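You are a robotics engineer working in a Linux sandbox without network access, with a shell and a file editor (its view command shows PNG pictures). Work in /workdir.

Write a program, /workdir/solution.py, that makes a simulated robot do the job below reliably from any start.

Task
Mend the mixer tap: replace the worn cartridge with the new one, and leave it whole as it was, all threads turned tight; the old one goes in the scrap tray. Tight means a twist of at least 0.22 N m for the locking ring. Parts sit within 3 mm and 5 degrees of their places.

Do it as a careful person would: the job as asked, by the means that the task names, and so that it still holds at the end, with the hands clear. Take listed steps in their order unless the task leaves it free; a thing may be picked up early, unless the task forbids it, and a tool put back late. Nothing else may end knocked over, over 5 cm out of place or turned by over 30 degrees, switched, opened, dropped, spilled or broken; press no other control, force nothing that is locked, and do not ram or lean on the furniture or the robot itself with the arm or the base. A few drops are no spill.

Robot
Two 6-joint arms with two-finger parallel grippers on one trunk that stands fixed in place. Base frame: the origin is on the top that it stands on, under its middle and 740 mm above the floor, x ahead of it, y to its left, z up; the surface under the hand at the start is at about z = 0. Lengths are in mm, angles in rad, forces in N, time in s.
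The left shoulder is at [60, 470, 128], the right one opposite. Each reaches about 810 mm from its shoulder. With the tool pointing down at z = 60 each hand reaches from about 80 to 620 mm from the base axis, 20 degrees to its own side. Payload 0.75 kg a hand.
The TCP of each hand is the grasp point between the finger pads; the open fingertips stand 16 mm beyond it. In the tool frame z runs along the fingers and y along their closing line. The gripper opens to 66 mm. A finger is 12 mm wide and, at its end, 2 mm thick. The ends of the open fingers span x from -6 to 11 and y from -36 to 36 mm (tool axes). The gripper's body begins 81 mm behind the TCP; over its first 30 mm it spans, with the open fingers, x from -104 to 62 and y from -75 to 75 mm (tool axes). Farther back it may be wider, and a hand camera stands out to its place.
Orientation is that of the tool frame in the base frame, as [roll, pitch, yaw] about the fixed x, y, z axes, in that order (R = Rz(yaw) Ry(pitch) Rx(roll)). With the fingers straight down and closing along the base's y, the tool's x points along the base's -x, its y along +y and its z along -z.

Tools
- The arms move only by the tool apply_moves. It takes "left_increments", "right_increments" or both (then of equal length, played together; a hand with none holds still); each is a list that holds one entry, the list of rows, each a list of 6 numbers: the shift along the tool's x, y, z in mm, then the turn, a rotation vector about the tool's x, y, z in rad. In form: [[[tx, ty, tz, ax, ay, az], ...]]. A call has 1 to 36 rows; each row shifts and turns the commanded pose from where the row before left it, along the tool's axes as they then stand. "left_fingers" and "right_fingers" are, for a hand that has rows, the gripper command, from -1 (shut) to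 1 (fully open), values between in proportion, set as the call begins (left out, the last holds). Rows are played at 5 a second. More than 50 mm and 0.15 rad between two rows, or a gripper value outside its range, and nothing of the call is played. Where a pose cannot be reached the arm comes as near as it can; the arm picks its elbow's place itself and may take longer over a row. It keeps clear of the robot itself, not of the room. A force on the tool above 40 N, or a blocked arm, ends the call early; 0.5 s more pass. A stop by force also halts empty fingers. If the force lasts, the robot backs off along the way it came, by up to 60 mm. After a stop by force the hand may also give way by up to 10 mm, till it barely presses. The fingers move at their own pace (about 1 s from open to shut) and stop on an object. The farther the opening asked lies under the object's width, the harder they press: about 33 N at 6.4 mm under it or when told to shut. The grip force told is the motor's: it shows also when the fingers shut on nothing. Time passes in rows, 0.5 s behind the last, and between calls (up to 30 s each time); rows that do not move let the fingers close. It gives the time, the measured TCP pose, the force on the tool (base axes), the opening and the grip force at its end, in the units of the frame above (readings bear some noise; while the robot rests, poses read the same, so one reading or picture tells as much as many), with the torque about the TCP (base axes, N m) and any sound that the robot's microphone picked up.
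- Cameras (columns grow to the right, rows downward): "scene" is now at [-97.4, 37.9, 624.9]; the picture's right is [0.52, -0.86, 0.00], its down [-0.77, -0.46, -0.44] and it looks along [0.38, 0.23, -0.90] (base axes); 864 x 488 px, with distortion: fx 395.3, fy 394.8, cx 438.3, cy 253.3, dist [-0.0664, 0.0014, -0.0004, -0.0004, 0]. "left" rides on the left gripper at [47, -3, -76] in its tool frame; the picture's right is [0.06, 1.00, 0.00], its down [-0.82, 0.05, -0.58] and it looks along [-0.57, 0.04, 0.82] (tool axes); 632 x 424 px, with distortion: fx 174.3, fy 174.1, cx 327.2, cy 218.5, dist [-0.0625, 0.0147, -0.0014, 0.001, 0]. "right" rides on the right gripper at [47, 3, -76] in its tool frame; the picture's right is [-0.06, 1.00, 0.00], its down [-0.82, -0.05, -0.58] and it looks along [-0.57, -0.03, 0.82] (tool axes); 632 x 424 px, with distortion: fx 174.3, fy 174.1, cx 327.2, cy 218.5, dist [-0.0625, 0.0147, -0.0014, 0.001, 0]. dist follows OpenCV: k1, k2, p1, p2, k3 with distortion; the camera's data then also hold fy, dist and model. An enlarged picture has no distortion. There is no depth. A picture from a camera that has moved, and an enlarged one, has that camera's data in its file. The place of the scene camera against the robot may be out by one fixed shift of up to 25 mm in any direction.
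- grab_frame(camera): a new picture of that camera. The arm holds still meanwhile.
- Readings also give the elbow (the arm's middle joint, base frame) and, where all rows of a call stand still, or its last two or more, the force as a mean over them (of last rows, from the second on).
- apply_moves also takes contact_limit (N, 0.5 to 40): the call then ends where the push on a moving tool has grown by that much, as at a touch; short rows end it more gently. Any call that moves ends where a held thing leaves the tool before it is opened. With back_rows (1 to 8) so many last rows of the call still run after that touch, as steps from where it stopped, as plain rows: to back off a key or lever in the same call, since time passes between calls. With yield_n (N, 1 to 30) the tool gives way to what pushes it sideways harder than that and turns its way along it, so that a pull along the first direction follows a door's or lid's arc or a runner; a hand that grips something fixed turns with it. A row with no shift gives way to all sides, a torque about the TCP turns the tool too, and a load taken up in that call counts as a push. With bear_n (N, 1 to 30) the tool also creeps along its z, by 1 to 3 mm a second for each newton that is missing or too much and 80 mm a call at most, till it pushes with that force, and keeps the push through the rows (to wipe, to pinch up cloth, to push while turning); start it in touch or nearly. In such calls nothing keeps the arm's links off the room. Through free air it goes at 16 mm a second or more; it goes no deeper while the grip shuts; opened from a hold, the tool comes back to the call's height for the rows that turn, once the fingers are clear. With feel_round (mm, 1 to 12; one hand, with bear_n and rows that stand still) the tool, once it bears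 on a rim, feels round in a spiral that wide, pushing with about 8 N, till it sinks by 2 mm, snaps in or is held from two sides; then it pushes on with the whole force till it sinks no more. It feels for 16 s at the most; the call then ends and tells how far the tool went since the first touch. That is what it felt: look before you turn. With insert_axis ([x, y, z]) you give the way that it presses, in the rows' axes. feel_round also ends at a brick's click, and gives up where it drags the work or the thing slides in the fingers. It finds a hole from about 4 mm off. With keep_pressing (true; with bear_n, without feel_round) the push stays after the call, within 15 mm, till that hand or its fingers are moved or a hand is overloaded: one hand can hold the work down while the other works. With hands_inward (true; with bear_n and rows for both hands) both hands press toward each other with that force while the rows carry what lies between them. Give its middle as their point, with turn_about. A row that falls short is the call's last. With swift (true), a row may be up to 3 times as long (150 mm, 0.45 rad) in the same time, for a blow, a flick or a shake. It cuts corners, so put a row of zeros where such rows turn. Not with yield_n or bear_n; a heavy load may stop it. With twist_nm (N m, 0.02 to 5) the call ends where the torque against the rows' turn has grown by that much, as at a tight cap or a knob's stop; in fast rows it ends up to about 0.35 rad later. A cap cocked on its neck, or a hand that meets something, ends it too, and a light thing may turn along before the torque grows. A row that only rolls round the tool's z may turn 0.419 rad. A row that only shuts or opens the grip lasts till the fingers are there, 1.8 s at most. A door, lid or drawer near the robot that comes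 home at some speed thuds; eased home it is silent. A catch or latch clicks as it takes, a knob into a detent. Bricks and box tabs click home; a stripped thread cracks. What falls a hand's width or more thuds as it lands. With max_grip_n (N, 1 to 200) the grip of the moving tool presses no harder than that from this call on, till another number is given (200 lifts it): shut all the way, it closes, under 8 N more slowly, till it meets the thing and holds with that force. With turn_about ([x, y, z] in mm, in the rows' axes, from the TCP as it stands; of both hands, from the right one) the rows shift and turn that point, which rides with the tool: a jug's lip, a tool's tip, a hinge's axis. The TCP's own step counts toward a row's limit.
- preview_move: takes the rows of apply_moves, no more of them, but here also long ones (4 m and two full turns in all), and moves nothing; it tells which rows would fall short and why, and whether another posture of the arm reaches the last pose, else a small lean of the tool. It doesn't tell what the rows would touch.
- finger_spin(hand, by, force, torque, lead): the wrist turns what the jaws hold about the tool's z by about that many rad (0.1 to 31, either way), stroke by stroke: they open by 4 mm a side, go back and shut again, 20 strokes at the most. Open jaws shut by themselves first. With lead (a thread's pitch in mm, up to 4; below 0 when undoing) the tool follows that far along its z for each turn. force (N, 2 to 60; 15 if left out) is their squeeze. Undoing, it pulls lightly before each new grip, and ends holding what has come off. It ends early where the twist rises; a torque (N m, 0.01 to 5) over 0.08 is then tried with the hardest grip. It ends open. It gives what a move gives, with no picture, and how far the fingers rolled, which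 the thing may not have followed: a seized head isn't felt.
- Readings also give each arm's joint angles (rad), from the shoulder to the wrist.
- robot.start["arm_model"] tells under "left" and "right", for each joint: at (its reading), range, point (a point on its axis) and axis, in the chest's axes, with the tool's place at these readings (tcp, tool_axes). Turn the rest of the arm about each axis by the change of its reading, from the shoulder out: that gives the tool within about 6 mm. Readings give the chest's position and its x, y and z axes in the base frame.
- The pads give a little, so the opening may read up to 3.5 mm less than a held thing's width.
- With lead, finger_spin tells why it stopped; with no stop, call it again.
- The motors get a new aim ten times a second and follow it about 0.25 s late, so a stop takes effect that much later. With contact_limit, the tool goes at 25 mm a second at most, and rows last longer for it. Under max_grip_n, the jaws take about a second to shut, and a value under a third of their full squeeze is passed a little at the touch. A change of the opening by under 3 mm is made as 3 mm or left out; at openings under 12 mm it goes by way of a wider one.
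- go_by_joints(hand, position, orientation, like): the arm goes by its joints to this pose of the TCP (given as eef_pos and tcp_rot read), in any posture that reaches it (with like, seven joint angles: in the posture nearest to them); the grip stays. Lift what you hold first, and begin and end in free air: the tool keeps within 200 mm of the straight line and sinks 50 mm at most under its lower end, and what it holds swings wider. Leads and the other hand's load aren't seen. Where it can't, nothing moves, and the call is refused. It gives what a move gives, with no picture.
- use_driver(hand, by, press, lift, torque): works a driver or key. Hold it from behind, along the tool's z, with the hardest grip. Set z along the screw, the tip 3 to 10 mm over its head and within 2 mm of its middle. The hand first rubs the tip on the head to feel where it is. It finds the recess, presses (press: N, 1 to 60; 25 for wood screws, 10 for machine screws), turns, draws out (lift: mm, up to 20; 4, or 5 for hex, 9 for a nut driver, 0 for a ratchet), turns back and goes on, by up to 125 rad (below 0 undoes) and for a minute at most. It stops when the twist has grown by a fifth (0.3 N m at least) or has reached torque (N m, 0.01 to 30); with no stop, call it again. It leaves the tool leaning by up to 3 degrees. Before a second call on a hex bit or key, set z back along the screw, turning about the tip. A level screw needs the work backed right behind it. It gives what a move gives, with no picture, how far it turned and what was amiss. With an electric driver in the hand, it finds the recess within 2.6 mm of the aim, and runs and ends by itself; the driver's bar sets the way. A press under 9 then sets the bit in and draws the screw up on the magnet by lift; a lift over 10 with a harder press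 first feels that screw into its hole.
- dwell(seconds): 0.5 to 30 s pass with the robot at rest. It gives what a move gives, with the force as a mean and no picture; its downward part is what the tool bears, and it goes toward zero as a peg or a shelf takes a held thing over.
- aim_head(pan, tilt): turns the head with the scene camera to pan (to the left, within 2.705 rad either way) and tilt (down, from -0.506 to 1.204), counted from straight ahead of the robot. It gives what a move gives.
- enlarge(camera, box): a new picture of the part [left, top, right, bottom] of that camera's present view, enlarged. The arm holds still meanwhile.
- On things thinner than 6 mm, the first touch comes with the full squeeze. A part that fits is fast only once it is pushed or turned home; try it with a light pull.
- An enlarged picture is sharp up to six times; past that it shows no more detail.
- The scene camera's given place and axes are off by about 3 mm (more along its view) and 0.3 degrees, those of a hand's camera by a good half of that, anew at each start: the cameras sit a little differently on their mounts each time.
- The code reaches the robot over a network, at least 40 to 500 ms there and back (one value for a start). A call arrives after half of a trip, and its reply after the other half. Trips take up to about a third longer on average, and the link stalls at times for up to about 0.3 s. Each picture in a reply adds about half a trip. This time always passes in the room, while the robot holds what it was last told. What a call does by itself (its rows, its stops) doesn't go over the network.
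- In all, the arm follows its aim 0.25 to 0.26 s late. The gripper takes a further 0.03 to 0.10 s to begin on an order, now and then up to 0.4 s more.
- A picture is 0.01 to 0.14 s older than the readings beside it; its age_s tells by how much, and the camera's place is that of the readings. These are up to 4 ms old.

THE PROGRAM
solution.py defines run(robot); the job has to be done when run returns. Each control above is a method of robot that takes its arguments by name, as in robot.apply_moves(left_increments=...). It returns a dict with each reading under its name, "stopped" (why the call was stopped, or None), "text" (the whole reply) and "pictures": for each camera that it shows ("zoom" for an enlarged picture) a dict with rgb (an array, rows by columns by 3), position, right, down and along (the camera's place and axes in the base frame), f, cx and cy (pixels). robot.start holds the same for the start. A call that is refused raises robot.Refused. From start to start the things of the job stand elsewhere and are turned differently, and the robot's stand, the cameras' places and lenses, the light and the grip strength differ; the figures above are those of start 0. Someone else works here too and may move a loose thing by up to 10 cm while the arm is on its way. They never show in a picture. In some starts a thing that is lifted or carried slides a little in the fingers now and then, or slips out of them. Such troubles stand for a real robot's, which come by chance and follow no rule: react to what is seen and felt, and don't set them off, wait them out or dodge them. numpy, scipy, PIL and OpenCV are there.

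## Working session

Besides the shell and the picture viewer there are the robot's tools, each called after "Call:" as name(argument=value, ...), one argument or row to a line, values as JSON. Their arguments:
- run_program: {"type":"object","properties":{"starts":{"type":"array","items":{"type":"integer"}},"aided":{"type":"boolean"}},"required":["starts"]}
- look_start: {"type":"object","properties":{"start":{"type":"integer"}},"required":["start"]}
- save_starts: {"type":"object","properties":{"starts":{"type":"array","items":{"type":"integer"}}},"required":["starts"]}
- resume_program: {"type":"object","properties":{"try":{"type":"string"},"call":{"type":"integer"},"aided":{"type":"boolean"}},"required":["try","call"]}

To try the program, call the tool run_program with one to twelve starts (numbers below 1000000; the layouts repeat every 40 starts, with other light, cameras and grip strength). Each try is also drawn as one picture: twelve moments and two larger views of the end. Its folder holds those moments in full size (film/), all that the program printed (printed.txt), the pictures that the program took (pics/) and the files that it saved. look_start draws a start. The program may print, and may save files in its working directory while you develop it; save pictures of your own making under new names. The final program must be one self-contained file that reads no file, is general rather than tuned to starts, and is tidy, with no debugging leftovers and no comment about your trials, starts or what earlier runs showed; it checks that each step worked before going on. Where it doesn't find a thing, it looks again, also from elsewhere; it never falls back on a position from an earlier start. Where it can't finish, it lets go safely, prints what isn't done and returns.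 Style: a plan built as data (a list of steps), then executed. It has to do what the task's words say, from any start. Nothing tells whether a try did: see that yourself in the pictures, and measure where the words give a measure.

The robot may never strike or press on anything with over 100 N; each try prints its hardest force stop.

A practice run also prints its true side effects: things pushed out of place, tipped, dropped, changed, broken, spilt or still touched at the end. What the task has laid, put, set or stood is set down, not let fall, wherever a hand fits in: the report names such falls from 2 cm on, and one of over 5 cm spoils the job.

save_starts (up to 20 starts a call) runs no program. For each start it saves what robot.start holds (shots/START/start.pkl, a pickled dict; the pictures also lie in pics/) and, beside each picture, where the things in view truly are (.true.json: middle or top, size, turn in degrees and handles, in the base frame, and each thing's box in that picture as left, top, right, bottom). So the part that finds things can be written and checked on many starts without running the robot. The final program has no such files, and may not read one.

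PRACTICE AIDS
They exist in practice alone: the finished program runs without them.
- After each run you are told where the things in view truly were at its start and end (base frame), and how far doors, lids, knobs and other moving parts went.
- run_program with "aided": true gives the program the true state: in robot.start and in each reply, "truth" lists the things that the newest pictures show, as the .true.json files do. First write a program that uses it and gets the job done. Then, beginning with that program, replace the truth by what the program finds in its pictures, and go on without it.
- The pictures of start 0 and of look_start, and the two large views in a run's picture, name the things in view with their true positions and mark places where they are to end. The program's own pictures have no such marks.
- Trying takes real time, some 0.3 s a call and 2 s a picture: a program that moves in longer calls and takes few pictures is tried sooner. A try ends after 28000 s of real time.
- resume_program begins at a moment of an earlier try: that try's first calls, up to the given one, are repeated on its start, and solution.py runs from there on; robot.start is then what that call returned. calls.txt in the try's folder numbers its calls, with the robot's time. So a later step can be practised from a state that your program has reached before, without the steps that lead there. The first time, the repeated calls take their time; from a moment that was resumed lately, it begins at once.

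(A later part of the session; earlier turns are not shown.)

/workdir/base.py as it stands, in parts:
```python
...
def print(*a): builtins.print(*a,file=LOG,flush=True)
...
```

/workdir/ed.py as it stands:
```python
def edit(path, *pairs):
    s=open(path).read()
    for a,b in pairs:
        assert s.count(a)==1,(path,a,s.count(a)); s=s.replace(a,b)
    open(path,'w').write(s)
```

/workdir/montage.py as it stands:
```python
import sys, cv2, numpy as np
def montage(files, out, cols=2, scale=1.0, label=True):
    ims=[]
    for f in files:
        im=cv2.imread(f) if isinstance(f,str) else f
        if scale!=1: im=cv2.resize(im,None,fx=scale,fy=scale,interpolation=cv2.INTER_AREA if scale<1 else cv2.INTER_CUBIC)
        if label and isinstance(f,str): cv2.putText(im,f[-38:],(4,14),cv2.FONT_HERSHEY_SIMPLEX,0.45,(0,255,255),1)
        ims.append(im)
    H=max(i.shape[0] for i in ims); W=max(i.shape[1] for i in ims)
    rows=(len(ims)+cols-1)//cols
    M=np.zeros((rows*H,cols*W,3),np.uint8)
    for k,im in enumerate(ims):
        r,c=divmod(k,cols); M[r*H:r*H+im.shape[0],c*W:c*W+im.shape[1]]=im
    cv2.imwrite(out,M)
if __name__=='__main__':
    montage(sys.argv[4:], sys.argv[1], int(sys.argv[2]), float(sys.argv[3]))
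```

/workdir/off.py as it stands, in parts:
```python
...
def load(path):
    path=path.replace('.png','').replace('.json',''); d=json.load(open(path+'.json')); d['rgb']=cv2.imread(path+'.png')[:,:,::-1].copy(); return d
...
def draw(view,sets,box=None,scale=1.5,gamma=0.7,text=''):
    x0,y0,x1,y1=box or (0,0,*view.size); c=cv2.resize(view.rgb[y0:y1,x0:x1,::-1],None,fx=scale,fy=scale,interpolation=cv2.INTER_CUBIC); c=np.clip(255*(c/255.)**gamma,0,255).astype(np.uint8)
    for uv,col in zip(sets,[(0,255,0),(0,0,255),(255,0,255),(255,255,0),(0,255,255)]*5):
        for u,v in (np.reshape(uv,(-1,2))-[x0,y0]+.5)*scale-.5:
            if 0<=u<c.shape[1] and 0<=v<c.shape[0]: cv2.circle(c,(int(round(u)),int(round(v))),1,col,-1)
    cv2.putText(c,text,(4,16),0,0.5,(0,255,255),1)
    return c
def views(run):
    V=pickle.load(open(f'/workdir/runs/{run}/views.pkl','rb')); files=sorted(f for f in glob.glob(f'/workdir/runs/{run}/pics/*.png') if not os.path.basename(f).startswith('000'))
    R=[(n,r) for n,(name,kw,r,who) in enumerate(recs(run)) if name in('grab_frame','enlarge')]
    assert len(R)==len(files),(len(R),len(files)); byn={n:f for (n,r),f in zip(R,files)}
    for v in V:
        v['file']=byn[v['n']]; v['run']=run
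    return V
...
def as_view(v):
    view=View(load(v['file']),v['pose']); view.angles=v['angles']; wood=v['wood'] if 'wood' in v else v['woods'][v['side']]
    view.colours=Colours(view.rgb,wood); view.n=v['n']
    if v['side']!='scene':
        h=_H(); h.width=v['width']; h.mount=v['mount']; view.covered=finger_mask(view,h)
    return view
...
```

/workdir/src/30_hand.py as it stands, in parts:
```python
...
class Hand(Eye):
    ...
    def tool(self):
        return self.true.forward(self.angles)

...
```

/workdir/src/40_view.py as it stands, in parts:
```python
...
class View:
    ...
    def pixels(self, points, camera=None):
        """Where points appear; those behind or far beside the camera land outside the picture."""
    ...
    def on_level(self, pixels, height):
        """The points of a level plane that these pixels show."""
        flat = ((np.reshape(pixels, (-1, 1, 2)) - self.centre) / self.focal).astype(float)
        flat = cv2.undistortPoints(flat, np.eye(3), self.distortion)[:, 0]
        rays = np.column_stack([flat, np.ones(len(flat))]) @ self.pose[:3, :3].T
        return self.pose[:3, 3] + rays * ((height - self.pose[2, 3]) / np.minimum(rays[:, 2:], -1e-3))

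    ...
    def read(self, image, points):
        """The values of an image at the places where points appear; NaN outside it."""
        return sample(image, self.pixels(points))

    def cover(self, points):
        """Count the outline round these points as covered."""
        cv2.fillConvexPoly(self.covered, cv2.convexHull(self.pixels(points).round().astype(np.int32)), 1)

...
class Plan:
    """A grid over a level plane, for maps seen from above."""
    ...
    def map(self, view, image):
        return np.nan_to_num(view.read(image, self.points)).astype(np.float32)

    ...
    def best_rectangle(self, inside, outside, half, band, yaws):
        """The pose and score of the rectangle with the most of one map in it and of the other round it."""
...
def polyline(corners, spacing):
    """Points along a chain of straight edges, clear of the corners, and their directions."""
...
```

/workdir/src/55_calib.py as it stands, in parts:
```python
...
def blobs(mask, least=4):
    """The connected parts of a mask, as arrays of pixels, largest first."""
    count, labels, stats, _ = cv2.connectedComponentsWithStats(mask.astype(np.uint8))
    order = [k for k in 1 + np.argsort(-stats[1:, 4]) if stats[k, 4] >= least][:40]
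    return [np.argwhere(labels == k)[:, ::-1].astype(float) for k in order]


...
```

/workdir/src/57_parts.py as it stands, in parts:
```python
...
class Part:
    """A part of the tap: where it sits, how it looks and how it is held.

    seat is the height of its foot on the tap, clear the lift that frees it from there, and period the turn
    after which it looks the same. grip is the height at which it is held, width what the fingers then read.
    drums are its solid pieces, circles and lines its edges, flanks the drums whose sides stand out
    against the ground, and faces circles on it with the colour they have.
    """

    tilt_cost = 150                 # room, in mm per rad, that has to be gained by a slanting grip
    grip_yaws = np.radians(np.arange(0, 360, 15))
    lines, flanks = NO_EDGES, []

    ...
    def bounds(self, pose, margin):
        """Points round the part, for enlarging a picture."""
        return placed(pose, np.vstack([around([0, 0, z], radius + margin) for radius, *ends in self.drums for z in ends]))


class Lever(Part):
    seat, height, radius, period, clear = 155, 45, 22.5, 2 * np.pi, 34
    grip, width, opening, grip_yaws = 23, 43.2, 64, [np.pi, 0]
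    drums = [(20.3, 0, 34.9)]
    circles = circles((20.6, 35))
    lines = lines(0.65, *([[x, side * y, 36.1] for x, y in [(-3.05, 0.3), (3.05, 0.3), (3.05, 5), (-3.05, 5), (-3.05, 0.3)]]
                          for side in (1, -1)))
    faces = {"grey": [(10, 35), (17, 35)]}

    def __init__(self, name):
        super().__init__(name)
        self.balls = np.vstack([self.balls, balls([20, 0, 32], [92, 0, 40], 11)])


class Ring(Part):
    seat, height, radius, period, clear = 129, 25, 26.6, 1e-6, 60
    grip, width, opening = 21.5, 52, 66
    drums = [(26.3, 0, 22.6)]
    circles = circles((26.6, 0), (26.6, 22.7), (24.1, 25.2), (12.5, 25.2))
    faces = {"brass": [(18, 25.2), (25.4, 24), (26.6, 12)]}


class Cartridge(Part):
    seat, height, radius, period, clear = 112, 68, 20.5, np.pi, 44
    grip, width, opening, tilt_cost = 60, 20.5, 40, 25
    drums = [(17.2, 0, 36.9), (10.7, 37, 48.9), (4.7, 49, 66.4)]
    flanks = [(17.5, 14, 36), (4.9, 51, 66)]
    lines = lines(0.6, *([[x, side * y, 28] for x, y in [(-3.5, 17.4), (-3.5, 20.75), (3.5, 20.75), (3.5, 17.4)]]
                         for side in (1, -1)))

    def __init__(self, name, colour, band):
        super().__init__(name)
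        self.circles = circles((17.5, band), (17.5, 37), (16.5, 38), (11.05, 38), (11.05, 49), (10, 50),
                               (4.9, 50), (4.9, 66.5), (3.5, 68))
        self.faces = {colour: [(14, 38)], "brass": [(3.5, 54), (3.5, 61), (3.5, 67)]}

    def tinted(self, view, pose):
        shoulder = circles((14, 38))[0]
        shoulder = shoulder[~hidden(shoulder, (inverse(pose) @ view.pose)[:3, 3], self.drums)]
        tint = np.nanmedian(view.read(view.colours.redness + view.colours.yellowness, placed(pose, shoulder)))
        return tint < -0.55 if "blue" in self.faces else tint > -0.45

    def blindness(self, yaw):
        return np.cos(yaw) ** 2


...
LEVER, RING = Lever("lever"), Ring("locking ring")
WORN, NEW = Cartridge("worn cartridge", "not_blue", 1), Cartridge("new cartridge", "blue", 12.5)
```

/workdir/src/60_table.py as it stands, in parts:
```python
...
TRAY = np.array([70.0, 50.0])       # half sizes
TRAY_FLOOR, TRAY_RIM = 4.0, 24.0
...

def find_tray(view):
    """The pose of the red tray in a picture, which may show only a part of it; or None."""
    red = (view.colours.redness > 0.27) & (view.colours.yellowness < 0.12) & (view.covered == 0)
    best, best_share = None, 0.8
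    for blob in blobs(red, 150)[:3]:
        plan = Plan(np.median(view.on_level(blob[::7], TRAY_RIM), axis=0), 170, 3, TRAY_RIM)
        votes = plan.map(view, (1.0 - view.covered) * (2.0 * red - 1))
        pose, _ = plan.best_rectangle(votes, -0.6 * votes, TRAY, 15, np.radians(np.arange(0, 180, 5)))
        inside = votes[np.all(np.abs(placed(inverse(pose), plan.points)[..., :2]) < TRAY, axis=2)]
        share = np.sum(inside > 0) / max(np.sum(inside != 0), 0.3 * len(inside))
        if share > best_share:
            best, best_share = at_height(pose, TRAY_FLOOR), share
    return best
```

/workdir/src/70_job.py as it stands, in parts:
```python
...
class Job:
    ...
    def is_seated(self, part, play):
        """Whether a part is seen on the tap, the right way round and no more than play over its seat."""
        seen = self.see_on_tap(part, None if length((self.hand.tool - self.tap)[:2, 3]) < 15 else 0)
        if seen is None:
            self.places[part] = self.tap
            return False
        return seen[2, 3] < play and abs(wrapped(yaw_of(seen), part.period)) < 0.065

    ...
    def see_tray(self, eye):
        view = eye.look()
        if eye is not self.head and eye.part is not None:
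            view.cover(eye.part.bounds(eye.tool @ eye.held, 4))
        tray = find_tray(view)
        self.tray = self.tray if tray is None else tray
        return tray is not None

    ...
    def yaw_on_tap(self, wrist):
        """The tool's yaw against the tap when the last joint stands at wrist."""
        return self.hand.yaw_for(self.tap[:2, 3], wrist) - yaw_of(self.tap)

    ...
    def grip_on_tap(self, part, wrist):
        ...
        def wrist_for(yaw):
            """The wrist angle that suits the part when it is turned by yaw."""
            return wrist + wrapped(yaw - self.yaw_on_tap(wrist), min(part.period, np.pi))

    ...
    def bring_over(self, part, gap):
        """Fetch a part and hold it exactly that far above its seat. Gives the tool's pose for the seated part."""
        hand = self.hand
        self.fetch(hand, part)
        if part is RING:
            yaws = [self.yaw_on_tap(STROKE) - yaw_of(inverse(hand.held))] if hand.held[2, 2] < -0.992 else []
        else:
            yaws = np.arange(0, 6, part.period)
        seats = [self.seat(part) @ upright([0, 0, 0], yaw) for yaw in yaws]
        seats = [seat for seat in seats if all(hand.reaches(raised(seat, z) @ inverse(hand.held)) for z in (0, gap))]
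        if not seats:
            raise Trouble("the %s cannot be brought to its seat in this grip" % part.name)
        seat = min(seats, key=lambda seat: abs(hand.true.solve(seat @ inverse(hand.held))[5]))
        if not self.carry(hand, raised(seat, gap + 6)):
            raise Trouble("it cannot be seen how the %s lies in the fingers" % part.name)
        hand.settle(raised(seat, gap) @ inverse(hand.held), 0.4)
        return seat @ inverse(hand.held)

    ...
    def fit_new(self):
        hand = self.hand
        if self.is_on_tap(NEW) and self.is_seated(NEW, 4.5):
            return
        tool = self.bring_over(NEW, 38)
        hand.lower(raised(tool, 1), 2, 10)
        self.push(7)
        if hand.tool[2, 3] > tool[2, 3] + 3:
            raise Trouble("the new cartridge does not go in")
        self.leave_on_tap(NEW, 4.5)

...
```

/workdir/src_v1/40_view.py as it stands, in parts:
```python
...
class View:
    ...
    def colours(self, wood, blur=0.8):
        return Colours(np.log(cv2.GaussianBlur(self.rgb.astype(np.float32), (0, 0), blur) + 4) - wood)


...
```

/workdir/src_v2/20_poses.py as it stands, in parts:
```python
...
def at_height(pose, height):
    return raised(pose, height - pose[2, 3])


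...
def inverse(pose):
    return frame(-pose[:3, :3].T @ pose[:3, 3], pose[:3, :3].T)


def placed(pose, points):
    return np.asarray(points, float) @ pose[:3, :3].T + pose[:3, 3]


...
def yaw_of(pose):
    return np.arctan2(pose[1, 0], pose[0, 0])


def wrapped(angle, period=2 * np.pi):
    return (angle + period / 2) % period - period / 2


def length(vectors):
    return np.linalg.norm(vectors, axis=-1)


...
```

```bash
cd /workdir && python3 - <<'E'
from ed import edit
s=open('src/60_table.py').read()
i=s.index('def find_tray')
s=s[:i]+'''def find_tray(view, near, reach):
    """The pose of the red tray within reach of a pose, or None. The picture may show only a part of it."""
    red = (view.colours.redness > 0.27) & (view.colours.yellowness < 0.12) & (view.covered == 0)
    for blob in blobs(red, 150)[:4]:
        plan = Plan(np.median(view.on_level(blob[::7], TRAY_RIM), axis=0), 170, 3, TRAY_RIM)
        votes = plan.map(view, (1.0 - view.covered) * (2.0 * red - 1))
        pose, _ = plan.best_rectangle(votes, -0.6 * votes, TRAY, 15, np.radians(np.arange(0, 180, 5)))
        inside = votes[np.all(np.abs(placed(inverse(pose), plan.points)[..., :2]) < TRAY, axis=2)]
        if np.sum(inside > 0) > 0.8 * max(np.sum(inside != 0), 0.3 * len(inside)) and length((pose - near)[:2, 3]) < reach:
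            return at_height(pose, TRAY_FLOOR)
    return None


'''
open('src/60_table.py','w').write(s)
edit('src/70_job.py',
 ("tray = find_tray(view)","tray = find_tray(view, self.tap, 600) if self.tray is None else find_tray(view, self.tray, 160)"),
 ("if hand.tool[2, 3] > tool[2, 3] + 3:","if hand.tool[2, 3] > tool[2, 3] + 5.5:"),
 ("return seen[2, 3] < play and abs(wrapped(yaw_of(seen), part.period)) < 0.065","return seen[2, 3] < play and (part is not LEVER or abs(yaw_of(seen)) < 0.065)"),
 ("return wrist + wrapped(yaw - self.yaw_on_tap(wrist), min(part.period, np.pi))","return wrist if part is RING else wrist + wrapped(yaw - self.yaw_on_tap(wrist), np.pi)"),
 ("yaws = np.arange(0, 6, part.period)","yaws = [0] if part is LEVER else [0, np.pi]"))
edit('src/57_parts.py',
 ("seat, height, radius, period, clear = 155, 45, 22.5, 2 * np.pi, 34","seat, height, radius, clear = 155, 45, 22.5, 34"),
 ("seat, height, radius, period, clear = 129, 25, 26.6, 1e-6, 60","seat, height, radius, clear = 129, 25, 26.6, 60"),
 ("seat, height, radius, period, clear = 112, 68, 20.5, np.pi, 44","seat, height, radius, clear = 112, 68, 20.5, 44"),
 ("""seat is the height of its foot on the tap, clear the lift that frees it from there, and period the turn
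    after which it looks the same. grip is the height at which it is held, width what the fingers then read.""",
  """seat is the height of its foot on the tap and clear the lift that frees it from there.
    grip is the height at which it is held, and width what the fingers then read."""))
E
grep -n period src/*; ./build.sh dev_tail.py; cat > t1.py <<'E'
from off import *
import re
bad=n=0
for run in sorted(glob.glob('runs/019_*')+glob.glob('runs/02[01]_*')):
    run=os.path.basename(run); V=views(run); out=[]
    for v in V:
        if 'see_tray' in v['who']:
            view=as_view(v); t=v['truth'].get('tray')
            if t is None: continue
            tr=find_tray(view,v['tap'],600); n+=1
            e=None if tr is None else length(tr[:2,3]-t['centre'][:2])
            if e is None or e>22: out.append((v['n'],v['side'],e and round(e)))
    if out: print(run,out)
print(n)
E
python3 t1.py
```

```text
src/20_poses.py:66:def wrapped(angle, period=2 * np.pi):
src/20_poses.py:67:    return (angle + period / 2) % period - period / 2
1846 solution.py
0
```

```bash
cd /workdir && sed -i "s/get('tray')/get('scrap tray')/" t1.py && timeout 550 python3 t1.py
```

```text
019_start0 [(158, 'left', None)]
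019_start10 [(4, 'scene', 23), (163, 'left', None)]
019_start11 [(208, 'left', None)]
019_start2 [(147, 'left', None)]
019_start3 [(172, 'left', None)]
019_start4 [(168, 'left', None)]
019_start6 [(174, 'left', None)]
019_start7 [(153, 'left', None)]
019_start8 [(165, 'left', None)]
019_start9 [(181, 'left', None)]
020_start12 [(196, 'right', None)]
020_start13 [(141, 'scene', 23), (180, 'left', None)]
020_start14 [(131, 'scene', 25), (162, 'left', None), (165, 'left', None)]
020_start15 [(187, 'right', None)]
020_start16 [(143, 'scene', None), (146, 'scene', 36), (180, 'left', None)]
020_start17 [(182, 'left', None)]
020_start18 [(155, 'left', None)]
020_start19 [(190, 'left', None)]
020_start41 [(205, 'right', None)]
020_start42 [(164, 'scene', None), (167, 'scene', None), (170, 'scene', None), (173, 'scene', None), (196, 'left', None)]
020_start50 [(164, 'left', None)]
020_start90 [(174, 'left', None)]
021_start43 [(151, 'left', None)]
021_start45 [(146, 'left', None)]
021_start48 [(160, 'left', None)]
021_start49 [(166, 'left', None)]
021_start51 [(146, 'left', None)]
021_start52 [(190, 'right', None)]
021_start53 [(163, 'left', None)]
021_start54 [(149, 'left', None), (152, 'left', None)]
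021_start55 [(197, 'right', None)]
131
```

```bash
cd /workdir && python3 - <<'E'
from ed import edit
edit('t1.py',("            if t is None: continue\n","            if t is None or v['side']=='scene': continue\n            if v['width']<25: view.cover(WORN.bounds(v['tool']@v['held'],4))\n"))
E
timeout 550 python3 t1.py; grep -h TRAY runs/020_start14/log.txt runs/021_start54/log.txt
```

```text
020_start14 [(162, 'left', 22)]
72
TRAY scene True (array([ 197.99, -128.12]), 90)
TRAY scene True (array([ 195.28, -100.03]), 90)
TRAY left True (array([ 167.8 , -127.84]), 90)
TRAY left True (array([ 170.67, -127.65]), 90)
TRAY left True (array([ 169.91, -127.41]), 90)
TRAY scene True (array([ 199.08, -125.6 ]), 90)
TRAY left True (array([ 168.37, -129.06]), 90)
TRAY left True (array([ 169.87, -129.23]), 90)
TRAY left True (array([ 170.32, -127.93]), 90)
```

```bash
cd /workdir && cat > t1.py <<'E'
from off import *
ims=[];errs=[]
for run in sorted(glob.glob('runs/019_*')+glob.glob('runs/02[01]_*')):
    run=os.path.basename(run)
    for v in views(run):
        if 'see_tray' in v['who'] and v['side']!='scene':
            view=as_view(v); t=v['truth'].get('scrap tray')
            if v['width']<25: view.cover(WORN.bounds(v['tool']@v['held'],4))
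            tr=find_tray(view,v['tap'],600)
            if t is None or tr is None: continue
            e=tr[:2,3]-v['tap'][:2,3]-(np.array(t['centre'][:2])-v['truth']['locking ring']['centre'][:2] if 0 else np.array(t['centre'][:2])-np.array([[320,20],[220,20],[170,-30],[130,130],[80,180]])[np.argmin(length(np.array([[320,20],[220,20],[170,-30],[130,130],[80,180]])-v['tap'][:2,3]))])
            errs.append(length(e))
            if length(e)>13:
                box=polyline(np.column_stack([TRAY*[[1,1],[-1,1],[-1,-1],[1,-1],[1,1]],np.full(5,20)]),3)[0]
                ims.append(draw(view,[view.pixels(placed(tr,box))],scale=.66,text='%s %d %s'%(run,v['n'],e.round())))
print(np.sort(errs).round()); montage(ims[:9],'v/a.png',3)
E
python3 t1.py
```

```text
[ 1.  1.  1.  1.  2.  2.  2.  2.  2.  2.  2.  2.  3.  3.  3.  3.  3.  3.  3.  4.  4.  4.  4.  4.  4.  4.  4.  4.  4.  4.  4.  4.  4.  5.  5.  5.  5.  5.  5.  5.  5.  6.  6.  6.  6.  6.  6.
  6.  6.  6.  6.  7.  7.  7.  7.  8.  8.  8.  8.  9.  9.  9.  9. 10. 10. 10. 10. 11. 13. 14. 14. 15.]
```

View /workdir/v/a.png

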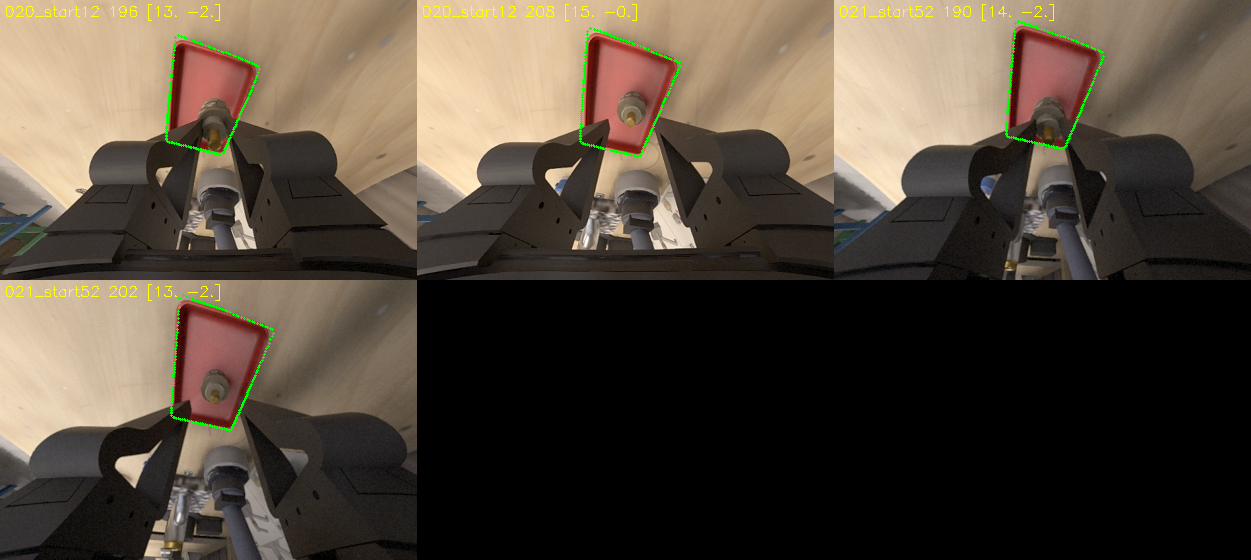

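```bash
cd /workdir && cat > t1.py <<'E'
from off import *
ims=[]
for run,ns in [('019_start1',None),('019_start0',None),('020_start12',None)]:
    V=views(run); M=pickle.load(open(f'runs/{run}/matches.pkl','rb'))
    v=V[1]; ims.append(cv2.imread(v['file'])[:, 100:760])
    m=[m for m in M if m['part']=='lever' and 'spot' in m['who'] and m['pose'] is not None][-1]
    v=[v for v in V if v['n']==m['n']][0]; ims.append(cv2.imread(v['file']))
montage(ims,'v/a.png',2)
E
python3 t1.py
```

```text
(no output)
```

View /workdir/v/a.png

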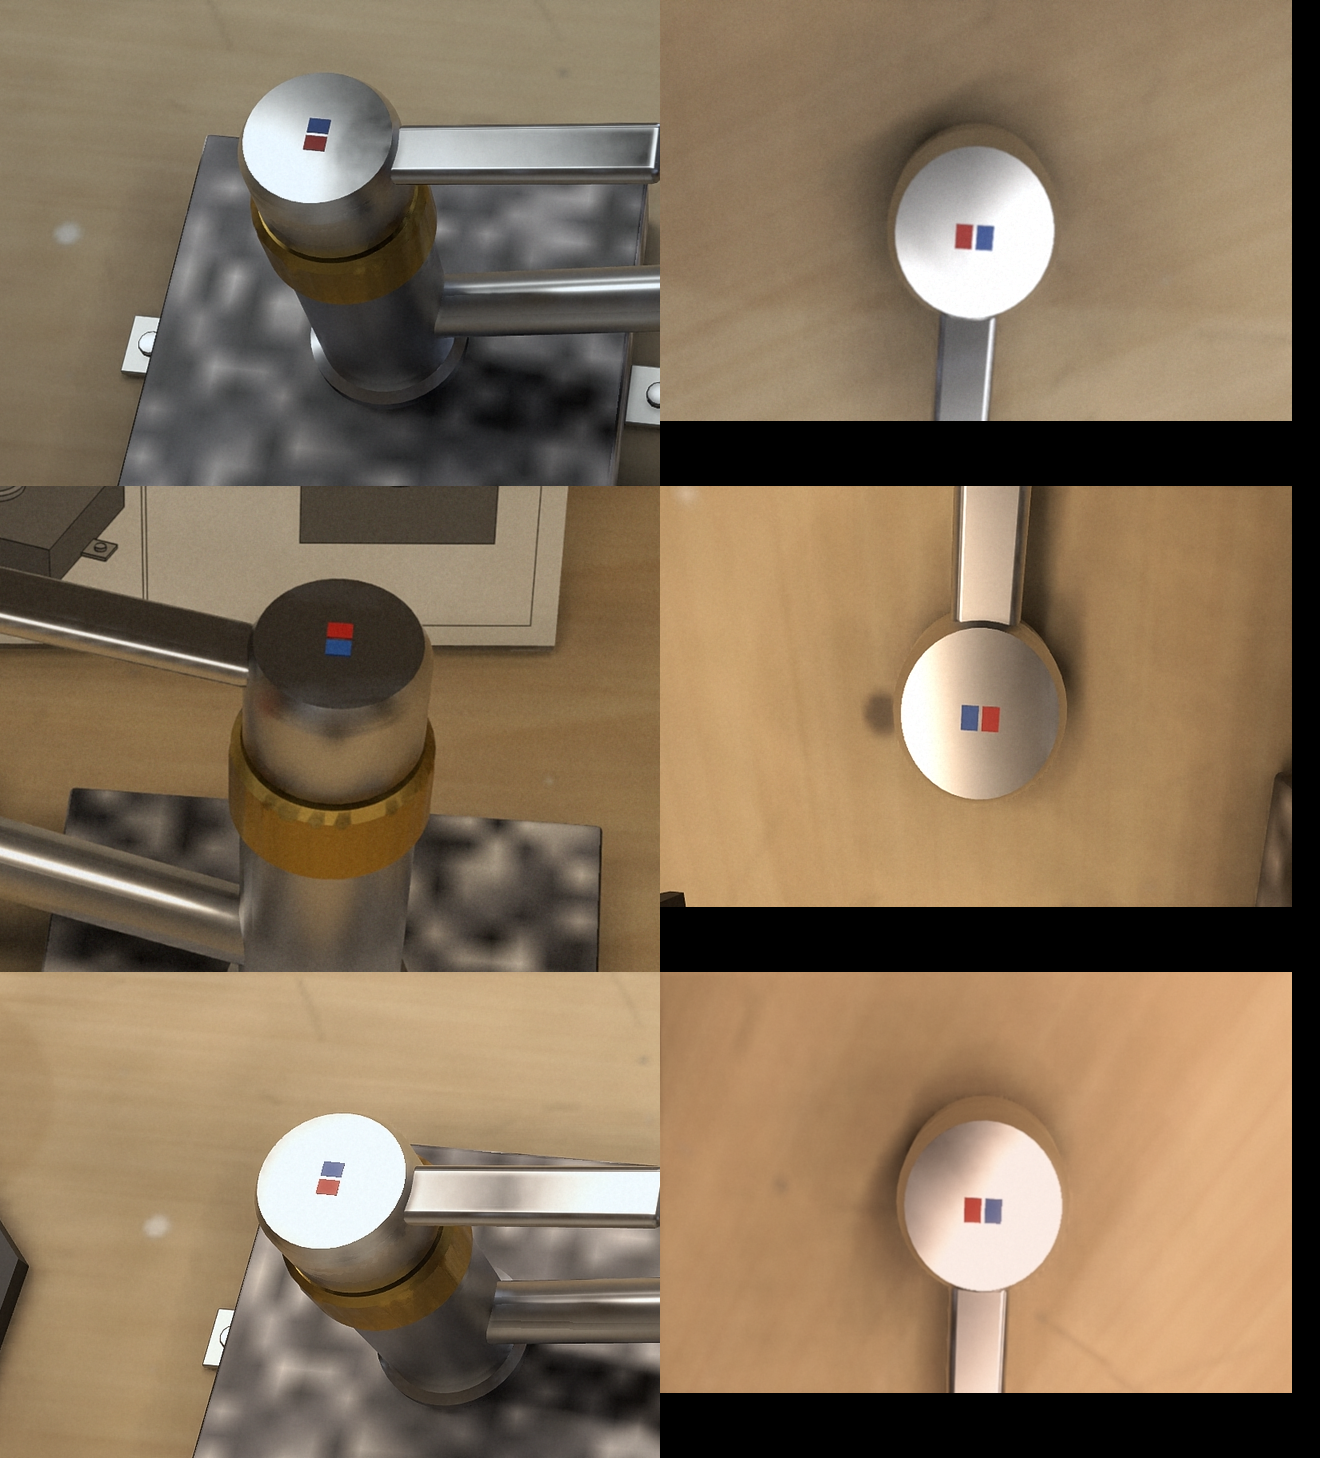

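```bash
cd /workdir; ls; wc -l src/*; cat build.sh; ls runs | tail -5
```

```text
an1.py
an10.py
an11.py
an12.py
an13.py
an14.py
an15.py
an16.py
an17.py
an18.py
an19.py
an2.py
an20.py
an21.py
an22.py
an23.py
an24.py
an25.py
an26.py
an3.py
an4.py
an5.py
an6.py
an7.py
an8.py
an9.py
ba.py
ba2.py
base.py
build.sh
dev.py
dev_exp.py
dev_tail.py
dev_truth.py
ed.py
exp.py
g1.py
g2.py
g3.py
g4.py
lg.py
lib.py
model1.py
montage.py
off.py
pics
plot.py
rec.py
runs
sh1.py
shots
solution.py
src
src_v1
src_v2
start0
survey.py
t1.py
v
   19 src/10_head.py
   77 src/20_poses.py
  348 src/30_hand.py
  185 src/40_view.py
   80 src/50_models.py
  133 src/55_calib.py
   91 src/57_parts.py
  170 src/58_match.py
   73 src/60_table.py
  549 src/70_job.py
   37 src/80_plan.py
 1762 total
#!/bin/bash
# build.sh [extra files...]: solution.py = src + extras
cd /workdir; cat src/[1-8]*.py "$@" > solution.py; python3 -m py_compile solution.py && rm -rf __pycache__; wc -l solution.py
021_start51
021_start52
021_start53
021_start54
021_start55
```

```bash
cd /workdir; cat src/10_head* src/20_poses* src/30_hand*
```

```text
"""Replace the worn cartridge of a mixer tap.

Lengths are in mm, angles in rad, forces in N. Poses are 4 x 4 matrices in the base frame.
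The frame of a part has its origin in the middle of its foot and z up along its axis.
"""
import copy
from itertools import islice, product

import cv2
import numpy as np
from scipy.ndimage import gaussian_filter, gaussian_filter1d, map_coordinates
from scipy.spatial import cKDTree
from scipy.spatial.transform import Rotation


class Trouble(Exception):
    """A step cannot go on as planned."""


# ---------------------------------------------------------------- poses

def rotation(vector):
    return cv2.Rodrigues(np.array(vector, float))[0]


def rotation_vector(matrix):
    return cv2.Rodrigues(np.ascontiguousarray(matrix[:3, :3]))[0].ravel()


def frame(position, axes=np.eye(3)):
    pose = np.eye(4)
    pose[:3, :3], pose[:3, 3] = axes, position
    return pose


def upright(position, yaw=0.0):
    return frame(position, rotation([0, 0, yaw]))


def pointing_down(position, yaw):
    """Tool pose with the fingers straight down and the hand camera on the side of yaw."""
    return upright(position, yaw) @ np.diag([1.0, -1.0, -1.0, 1.0])


def raised(pose, height):
    return frame([0, 0, height]) @ pose


def at_height(pose, height):
    return raised(pose, height - pose[2, 3])


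def backed(tool, distance):
    """A tool pose drawn back along the fingers."""
    return tool @ frame([0, 0, -distance])


def around(point, reach):
    """Points on a level circle."""
    angles = np.linspace(0, 2 * np.pi, 12, endpoint=False)
    return np.asarray(point) + reach * np.column_stack([np.cos(angles), np.sin(angles), 0 * angles])


def inverse(pose):
    return frame(-pose[:3, :3].T @ pose[:3, 3], pose[:3, :3].T)


def placed(pose, points):
    return np.asarray(points, float) @ pose[:3, :3].T + pose[:3, 3]


def each_placed(poses, points):
    return points @ poses[:, :3, :3].swapaxes(1, 2) + poses[:, None, :3, 3]


def difference(goal, pose):
    """Shift and turn, in base axes, that lead from pose to goal."""
    return np.r_[goal[:3, 3] - pose[:3, 3], rotation_vector(goal[:3, :3] @ pose[:3, :3].T)]


def yaw_of(pose):
    return np.arctan2(pose[1, 0], pose[0, 0])


def wrapped(angle, period=2 * np.pi):
    return (angle + period / 2) % period - period / 2


def length(vectors):
    return np.linalg.norm(vectors, axis=-1)


def unit(vectors):
    return vectors / np.maximum(length(vectors), 1e-9)[..., None]


# ---------------------------------------------------------------- arms

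JOINTS = [0, 1, 3, 4, 5, 6]
STIFFNESS = np.array([90.0, 200, 220, 20, 37, 10])     # of the joints, in N m per rad
DRAG = 6.0                          # the push that the joints' friction feigns on the way down
FINGERTIP = 16.0
CAMERA_PLACE = {"left": [46.4, -2.8, -75.9], "right": [46.4, 2.8, -75.9]}
POST = np.zeros(2)                  # the foot of the head's post


class Chain:
    """Kinematics of one arm."""

    def __init__(self, model, chest):
        self.rest = np.array(model["at"])[JOINTS]
        self.points = np.array(model["point"])[JOINTS] + chest
        self.axes = unit(np.array(model["axis"])[JOINTS])
        self.low, self.high = np.array(model["range"])[JOINTS].T
        self.low[2] += 0.25             # nearly stretched, the arm falls short of its aims
        self.high[4] -= 0.05
        left, _, right = np.linalg.svd(np.array(model["tool_axes"]).T)
        self.tool = frame(np.array(model["tcp"]) + chest, left @ right)
        self.shoulder = self.points[0, :2]

    def corrected(self, offsets, lift):
        """The same arm with its joints beyond their readings by offsets, and standing higher by lift."""
        chain = copy.copy(self)
        chain.rest, chain.points, chain.tool = self.rest - offsets, self.points + [0, 0, lift], raised(self.tool, lift)
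        return chain

    def forward(self, angles, with_jacobian=False):
        pose, axes, points = np.eye(4), [], []
        for axis, point, angle in zip(self.axes, self.points, angles - self.rest):
            axes.append(pose[:3, :3] @ axis)
            points.append(placed(pose, point))
            turn = rotation(axis * angle)
            pose = pose @ frame(point - turn @ point, turn)
        pose = pose @ self.tool
        if not with_jacobian:
            return pose
        return pose, np.hstack([np.cross(axes, pose[:3, 3] - points), axes]).T

    def solve(self, goal, angles=None):
        """Joint angles for a pose, near the given ones or elbow up; None if there are none."""
        fresh = angles is None
        if fresh:
            x, y = goal[:2, 3] - self.shoulder
            angles = np.array([np.arctan2(y, x) * self.axes[0, 2], 0, 1.6, 0, 1.54, 0])
            angles[5] = wrapped(yaw_of(goal) - yaw_of(self.forward(angles)))
        for _ in range(40):
            pose, jacobian = self.forward(angles, True)
            error = difference(goal, pose)
            if length(error[:3]) < 0.01 and length(error[3:]) < 1e-4:
                return np.r_[angles[:5], wrapped(angles[5])] if fresh else angles
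            step = np.linalg.lstsq(jacobian, error, rcond=None)[0]
            angles = angles + step / max(1.0, np.abs(step).max() / 0.3)
        return None

    def allows(self, angles, margin=0.02):
        return angles is not None and bool(np.all((angles > self.low + margin) & (angles < self.high - margin)))


class Eye:
    """One of the robot's cameras."""

    def __init__(self, robot, side):
        self.robot, self.side = robot, side
        self.wood = None                # the table top's colour in this camera

    def look(self, points=None):
        """A new picture; enlarged around the points if there are any."""
        if points is None:
            view = self.view_of(self.robot.grab_frame(camera=self.side)["pictures"][self.side])
            self.wood = view.table_colour() if self.wood is None else self.wood
        else:
            if self.wood is None:
                self.look()
            box = View(self.robot.start["pictures"][self.side], self.camera).box_round(points)
            view = self.view_of(self.robot.enlarge(camera=self.side, box=box)["pictures"]["zoom"])
        view.colours = Colours(view.rgb, self.wood)
        return view


class Head(Eye):
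    """The scene camera."""

    def __init__(self, robot):
        super().__init__(robot, "scene")
        self.shift = np.zeros(3)        # of its true place from the stated one
        self.stated = stated_pose(robot.start["pictures"]["scene"])

    @property
    def camera(self):
        return frame(self.shift) @ self.stated

    def view_of(self, picture):
        self.stated = stated_pose(picture)
        return View(picture, self.camera)

    def aim(self, pan, tilt):
        self.robot.aim_head(pan=pan, tilt=tilt)
        return self.look()


class Hand(Eye):
    """One arm with its gripper and camera. It corrects for the joints' zero errors and friction."""

    def __init__(self, robot, side):
        super().__init__(robot, side)
        self.chain = Chain(robot.start["arm_model"][side], np.array(robot.start["chest position"]))
        self.true = self.chain          # where the readings really put the tool
        self.bias = np.zeros(6)         # learnt part of the lead that the command needs
        self._read(robot.start)
        self.command = self.reading
        camera = stated_pose(robot.start["pictures"][side])
        self.stated_mount = frame(CAMERA_PLACE[side], self.reading[:3, :3].T @ camera[:3, :3])
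        self.stated_error = frame(camera[:3, 3] - placed(self.reading, CAMERA_PLACE[side]))
        self.mount = self.stated_mount  # the camera in the tool frame
        self.measured = False           # whether the mount has been fitted to pictures
        self.home = pointing_down([300, 0.93 * self.chain.shoulder[1], 326], np.pi)
        self.part = self.held = None    # what it carries, and its pose in the tool frame

    # -- state

    def _read(self, reply):
        roll, pitch, yaw = reply[self.side + "_tcp_rot"]
        axes = rotation([0, 0, yaw]) @ rotation([0, pitch, 0]) @ rotation([roll, 0, 0])
        self.reading = frame(reply[self.side + "_eef_pos"], axes)
        angles = np.array(reply[self.side + "_joint angles"])[JOINTS]
        exact = self.chain.solve(self.reading, angles)
        self.angles = angles if exact is None else exact
        self.force = np.array(reply.get(self.side + "_mean force", reply[self.side + "_force"]))
        self.twist = float(np.array(reply[self.side + "_torque"]) @ axes[:, 2])
        self.width = reply[self.side + "_gripper_width"]
        text = reply.get("text", "")
        self.stopped = reply.get("stopped") or ("out of reach" if "hand out of reach" in text else None)
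        self.heard = "".join(line for line in text.splitlines() if line.startswith("heard:"))

    @property
    def tool(self):
        return self.true.forward(self.angles)

    def reaches(self, goal, margin=0.04):
        return self.chain.allows(self.true.solve(goal), margin)

    def yaw_for(self, place, wrist):
        """The yaw that the tool has over a place when its last joint stands at wrist."""
        x, y = np.asarray(place)[:2] - self.chain.shoulder
        return np.arctan2(y, x) + np.pi + wrist + (self.chain.rest - self.true.rest)[5]

    # -- pictures

    @property
    def camera(self):
        return self.tool @ self.mount

    def view_of(self, picture):
        angles = self.chain.solve(inverse(self.stated_error) @ stated_pose(picture) @ inverse(self.stated_mount), self.angles)
        view = View(picture, None)
        view.angles = self.angles if angles is None else angles
        view.pose = self.true.forward(view.angles) @ self.mount
        view.covered = finger_mask(view, self)
        return view

    def level_by(self, seen):
        """Correct the zero errors of the wrist by a thing on the table that was seen at this pose."""
        tool, jacobian = self.true.forward(self.angles, True)
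        offsets = np.linalg.solve(jacobian[3:5, 3:5], np.cross(seen[:3, 2], [0, 0, 1])[:2])
        turned = self.true.corrected(np.r_[0, 0, 0, offsets, 0], 0)
        seen = turned.forward(self.angles) @ inverse(tool) @ seen
        self.true = turned.corrected(np.zeros(6), -seen[2, 3])
        return at_height(seen, 0)

    # -- moves

    def _rows(self, commands):
        rows, last = [], self.command
        for command in commands:
            step = inverse(last) @ command
            turn = rotation_vector(step)
            parts = int(max(length(step[:3, 3]) / 49, length(turn) / 0.148)) + 1
            for part in range(parts):
                shift = rotation(-turn * part / parts) @ step[:3, 3] / parts
                rows.append(np.r_[shift, turn / parts].tolist())
            last = command
        return rows

    def _play(self, rows, **options):
        for first in range(0, len(rows), 36):
            batch = rows[first:first + 36]
            self._read(self.robot.apply_moves(**{self.side + "_increments": [batch]}, **options))
            if self.stopped:
                self.command = self.reading
                return False
            for row in batch:
                self.command = self.command @ frame(row[:3], rotation(row[3:]))
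        return True

    def _lead(self, directions, angles):
        """How far the command must run ahead of joints that move in these directions."""
        load = 0.035 * (length(self.chain.forward(angles)[:2, 3] - self.chain.shoulder) - 250)
        friction = np.array([2.5, 11.5 + load, 8, 2, 3.5, 2.5])
        return self.bias + (directions * friction - [0, 6.5 + load, 0, 0, 0, 0]) / 1000

    def _commands(self, path):
        steps = np.diff([self.angles, *path], axis=0)
        return [self.chain.forward(angles + self._lead(np.tanh(step / 0.002), angles))
                for angles, step in zip(path, steps)]

    def follow(self, path):
        """Go through a list of joint angles. False if the move was stopped."""
        before = path[-2] if len(path) > 1 else self.angles
        if not self._play(self._rows(self._commands(path))):
            return False
        self._learn(np.where(np.abs(path[-1] - before) > 0.004, np.sign(path[-1] - before), 0), 0.4)
        return True

    def _lag(self):
        aim = self.chain.solve(self.command, self.angles)
        return self._lead(np.zeros(6), self.angles) if aim is None else aim - self.angles

    def _learn(self, directions, gain):
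        surprise = np.clip(self._lag() - self._lead(directions, self.angles), -0.01, 0.01)
        self.bias = self.bias + gain * np.abs(directions) * surprise

    def _posture(self, pose, wrist=None, near=None):
        """Joint angles for a pose, with the last one set if it is given. Far out the tool leans as much as it has to."""
        outward = unit(np.r_[pose[:2, 3] - self.chain.shoulder, 0])
        for lean in np.arange(0, 0.6, 0.015):
            angles = self.true.solve(frame(pose[:3, 3], rotation(np.cross(outward, [0, 0, lean])) @ pose[:3, :3]), near)
            if angles is not None and self.chain.allows(np.r_[angles[:5], 0], 0.04):
                return angles if wrist is None else np.r_[angles[:5], wrist]
        raise Trouble("the %s arm cannot reach there" % self.side)

    def move(self, goal, step=15):
        """Go straight to a nearby pose. False if the move was stopped."""
        start, path = self.tool, [self.angles]
        change = difference(goal, start)
        count = int(max(length(change[:3]) / step, length(change[3:]) / 0.12)) + 1
        for share in np.arange(1, count + 1) / count:
            pose = frame(start[:3, 3] + share * change[:3], rotation(share * change[3:]) @ start[:3, :3])
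            path.append(self._posture(pose, near=path[-1]))
        return self.follow(path[1:])

    def route(self, goal, height, berth):
        """Joint angles for going up to height, across round the camera post, and down to the goal."""
        start, final = self.tool, self.true.solve(goal)
        if not self.chain.allows(final, 0.04):
            final = self._posture(goal, np.clip(wrapped(yaw_of(goal) - self.yaw_for(goal[:2, 3], 0)), -3, 3))
        here, there = start[:2, 3], goal[:2, 3]
        first, last = max(height, start[2, 3]), max(height, goal[2, 3])
        path = [self._posture(at_height(start, z), self.angles[5]) for z in spaced(start[2, 3], first, 30)]
        count = int(max(length(there - here) / 30, abs(last - first) / 30, abs(final[5] - self.angles[5]) / 0.135)) + 1
        for share in np.arange(0, count + 1) / count:
            place = here + (there - here) * share
            for centre, room in ((POST, berth), (self.chain.shoulder, 220)):
                ends = min(length(here - centre) + 450 * share, length(there - centre) + 450 * (1 - share), room)
                place = centre + unit(place - centre) * max(length(place - centre), ends)
            pose = frame(np.r_[place, first + (last - first) * share], goal[:3, :3])
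            path.append(self._posture(pose, self.angles[5] + (final[5] - self.angles[5]) * share))
        path += [self._posture(at_height(goal, z), final[5]) for z in [last, *spaced(last, goal[2, 3], 25)][:-1]]
        return path + [final]

    def travel(self, goal, height):
        for berth in (170, 230):
            path = self.route(goal, height, berth)
            if min(length(self.chain.forward(angles)[:2, 3] - POST) for angles in path) > 200:
                break
            rows = self._rows(self._commands(path)[1::len(path) // 30 + 1])[:36]
            if "every row is in reach" in self.robot.preview_move(**{self.side + "_increments": [rows]})["text"]:
                break
        if not self.follow(path):
            raise Trouble("the %s arm was stopped on its way (%s)" % (self.side, self.stopped))

    def _change_to(self, pose):
        """The change of the joint angles that leads to a pose close by."""
        error = difference(pose, self.tool)
        if length(error[:3]) > 35 or length(error[3:]) > 0.35:
            raise Trouble("the %s hand is not where it should be" % self.side)
        return self._posture(pose, near=self.angles) - self.angles

    def nudge(self, change, learn=True):
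        """Ask the joints for one small change, each from the edge of its friction."""
        directions = np.sign(change) * (np.abs(change) > np.array([0.8, 1.2, 1.2, 1.2, 1.2, 3]) / 1000)
        lag, lead, before = self._lag(), self._lead(directions, self.angles), self.angles
        lead = np.where((directions == 0) | (directions * (lag - lead) > 0), lag, lead)
        free = self._play(self._rows([self.chain.forward(before + np.abs(directions) * change + lead)]))
        if free and learn:
            self._learn(directions * ((self.angles - before) * directions > 0.0015), 0.6)
        return free

    def settle(self, goal, across=0.5, along=1.5, tries=8):
        """Bring the fingertips, or the foot of what they carry, exactly to a nearby pose of the tool.

        The wrist, which moves more finely than the arm, takes up the last of the error.
        """
        tip = frame([0, 0, 8] if self.part is None else self.held[:3, 3])
        for _ in range(tries):
            pose, jacobian = self.true.forward(self.angles, True)
            jacobian[:3] += np.cross(jacobian[3:].T, pose[:3, :3] @ tip[:3, 3]).T
            error = difference(goal @ tip, pose @ tip)
            level = abs(error[2]) < along
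            if level and length(error[:2]) < across and length(error[3:]) < 0.015 or self.force[2] > 19:
                break
            change = np.r_[0, 0, 0, np.linalg.solve(jacobian[[0, 1, 5], 3:], error[[0, 1, 5]])]
            if not level or length((error - jacobian @ change)[3:]) > 0.012:
                change = self._change_to(goal)
            if not self.nudge(change):
                raise Trouble("the %s hand met something" % self.side)

    def lower(self, goal, step=2.5, push=7.0, slanting=False):
        """Go down to a pose in small steps, straight or along the fingers. True if the tool met that push on the way."""
        way = goal[:3, 2] / goal[2, 2] if slanting else np.array([0, 0, 1.0])
        for _ in range(int(max(0, self.tool[2, 3] - goal[2, 3]) / step) + 12):
            left = self.tool[2, 3] - goal[2, 3]
            if left < 0.7:
                return False
            change = self._change_to(frame(way * max(left - step, 0)) @ goal)
            if not self.nudge(change, learn=self.force[2] < DRAG + 3) or self.force[2] > DRAG + push:
                return True
        return True

    def _leaning(self, force):
        """The command under which the tool pushes straight down with this force."""
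        change = -force * self.true.forward(self.angles, True)[1][2] * [0, 1, 1, 0, 0, 0] / STIFFNESS / 1000
        return self.chain.forward(self.angles + change + self._lead(np.sign(change), self.angles))

    def press(self, force):
        """Push down; below zero pull up; with zero stop pushing."""
        return self._play(self._rows([self._leaning(force)]))

    def roll(self, angle, force=None, advance=0.0, pace=0.3, **options):
        """Turn about the tool's axis (clockwise from above), pushing with a force and going along the axis."""
        count = int(abs(angle) / pace) + 1
        rows = [] if force is None else self._rows([self._leaning(force)])
        return self._play(rows + [[0, 0, advance / count, 0, 0, angle / count]] * count, **options)

    def fingers(self, opening):
        self._play(self._rows([self._leaning(0)]), **{self.side + "_fingers": float(np.clip(opening / 33 - 1, -1, 1))})
        return self.width


def spaced(start, end, step):
    """Even steps from start, which is left out, to end."""
    count = int(np.ceil(abs(end - start) / step - 0.01))
    return list(np.linspace(start, end, count + 1)[1:])
```

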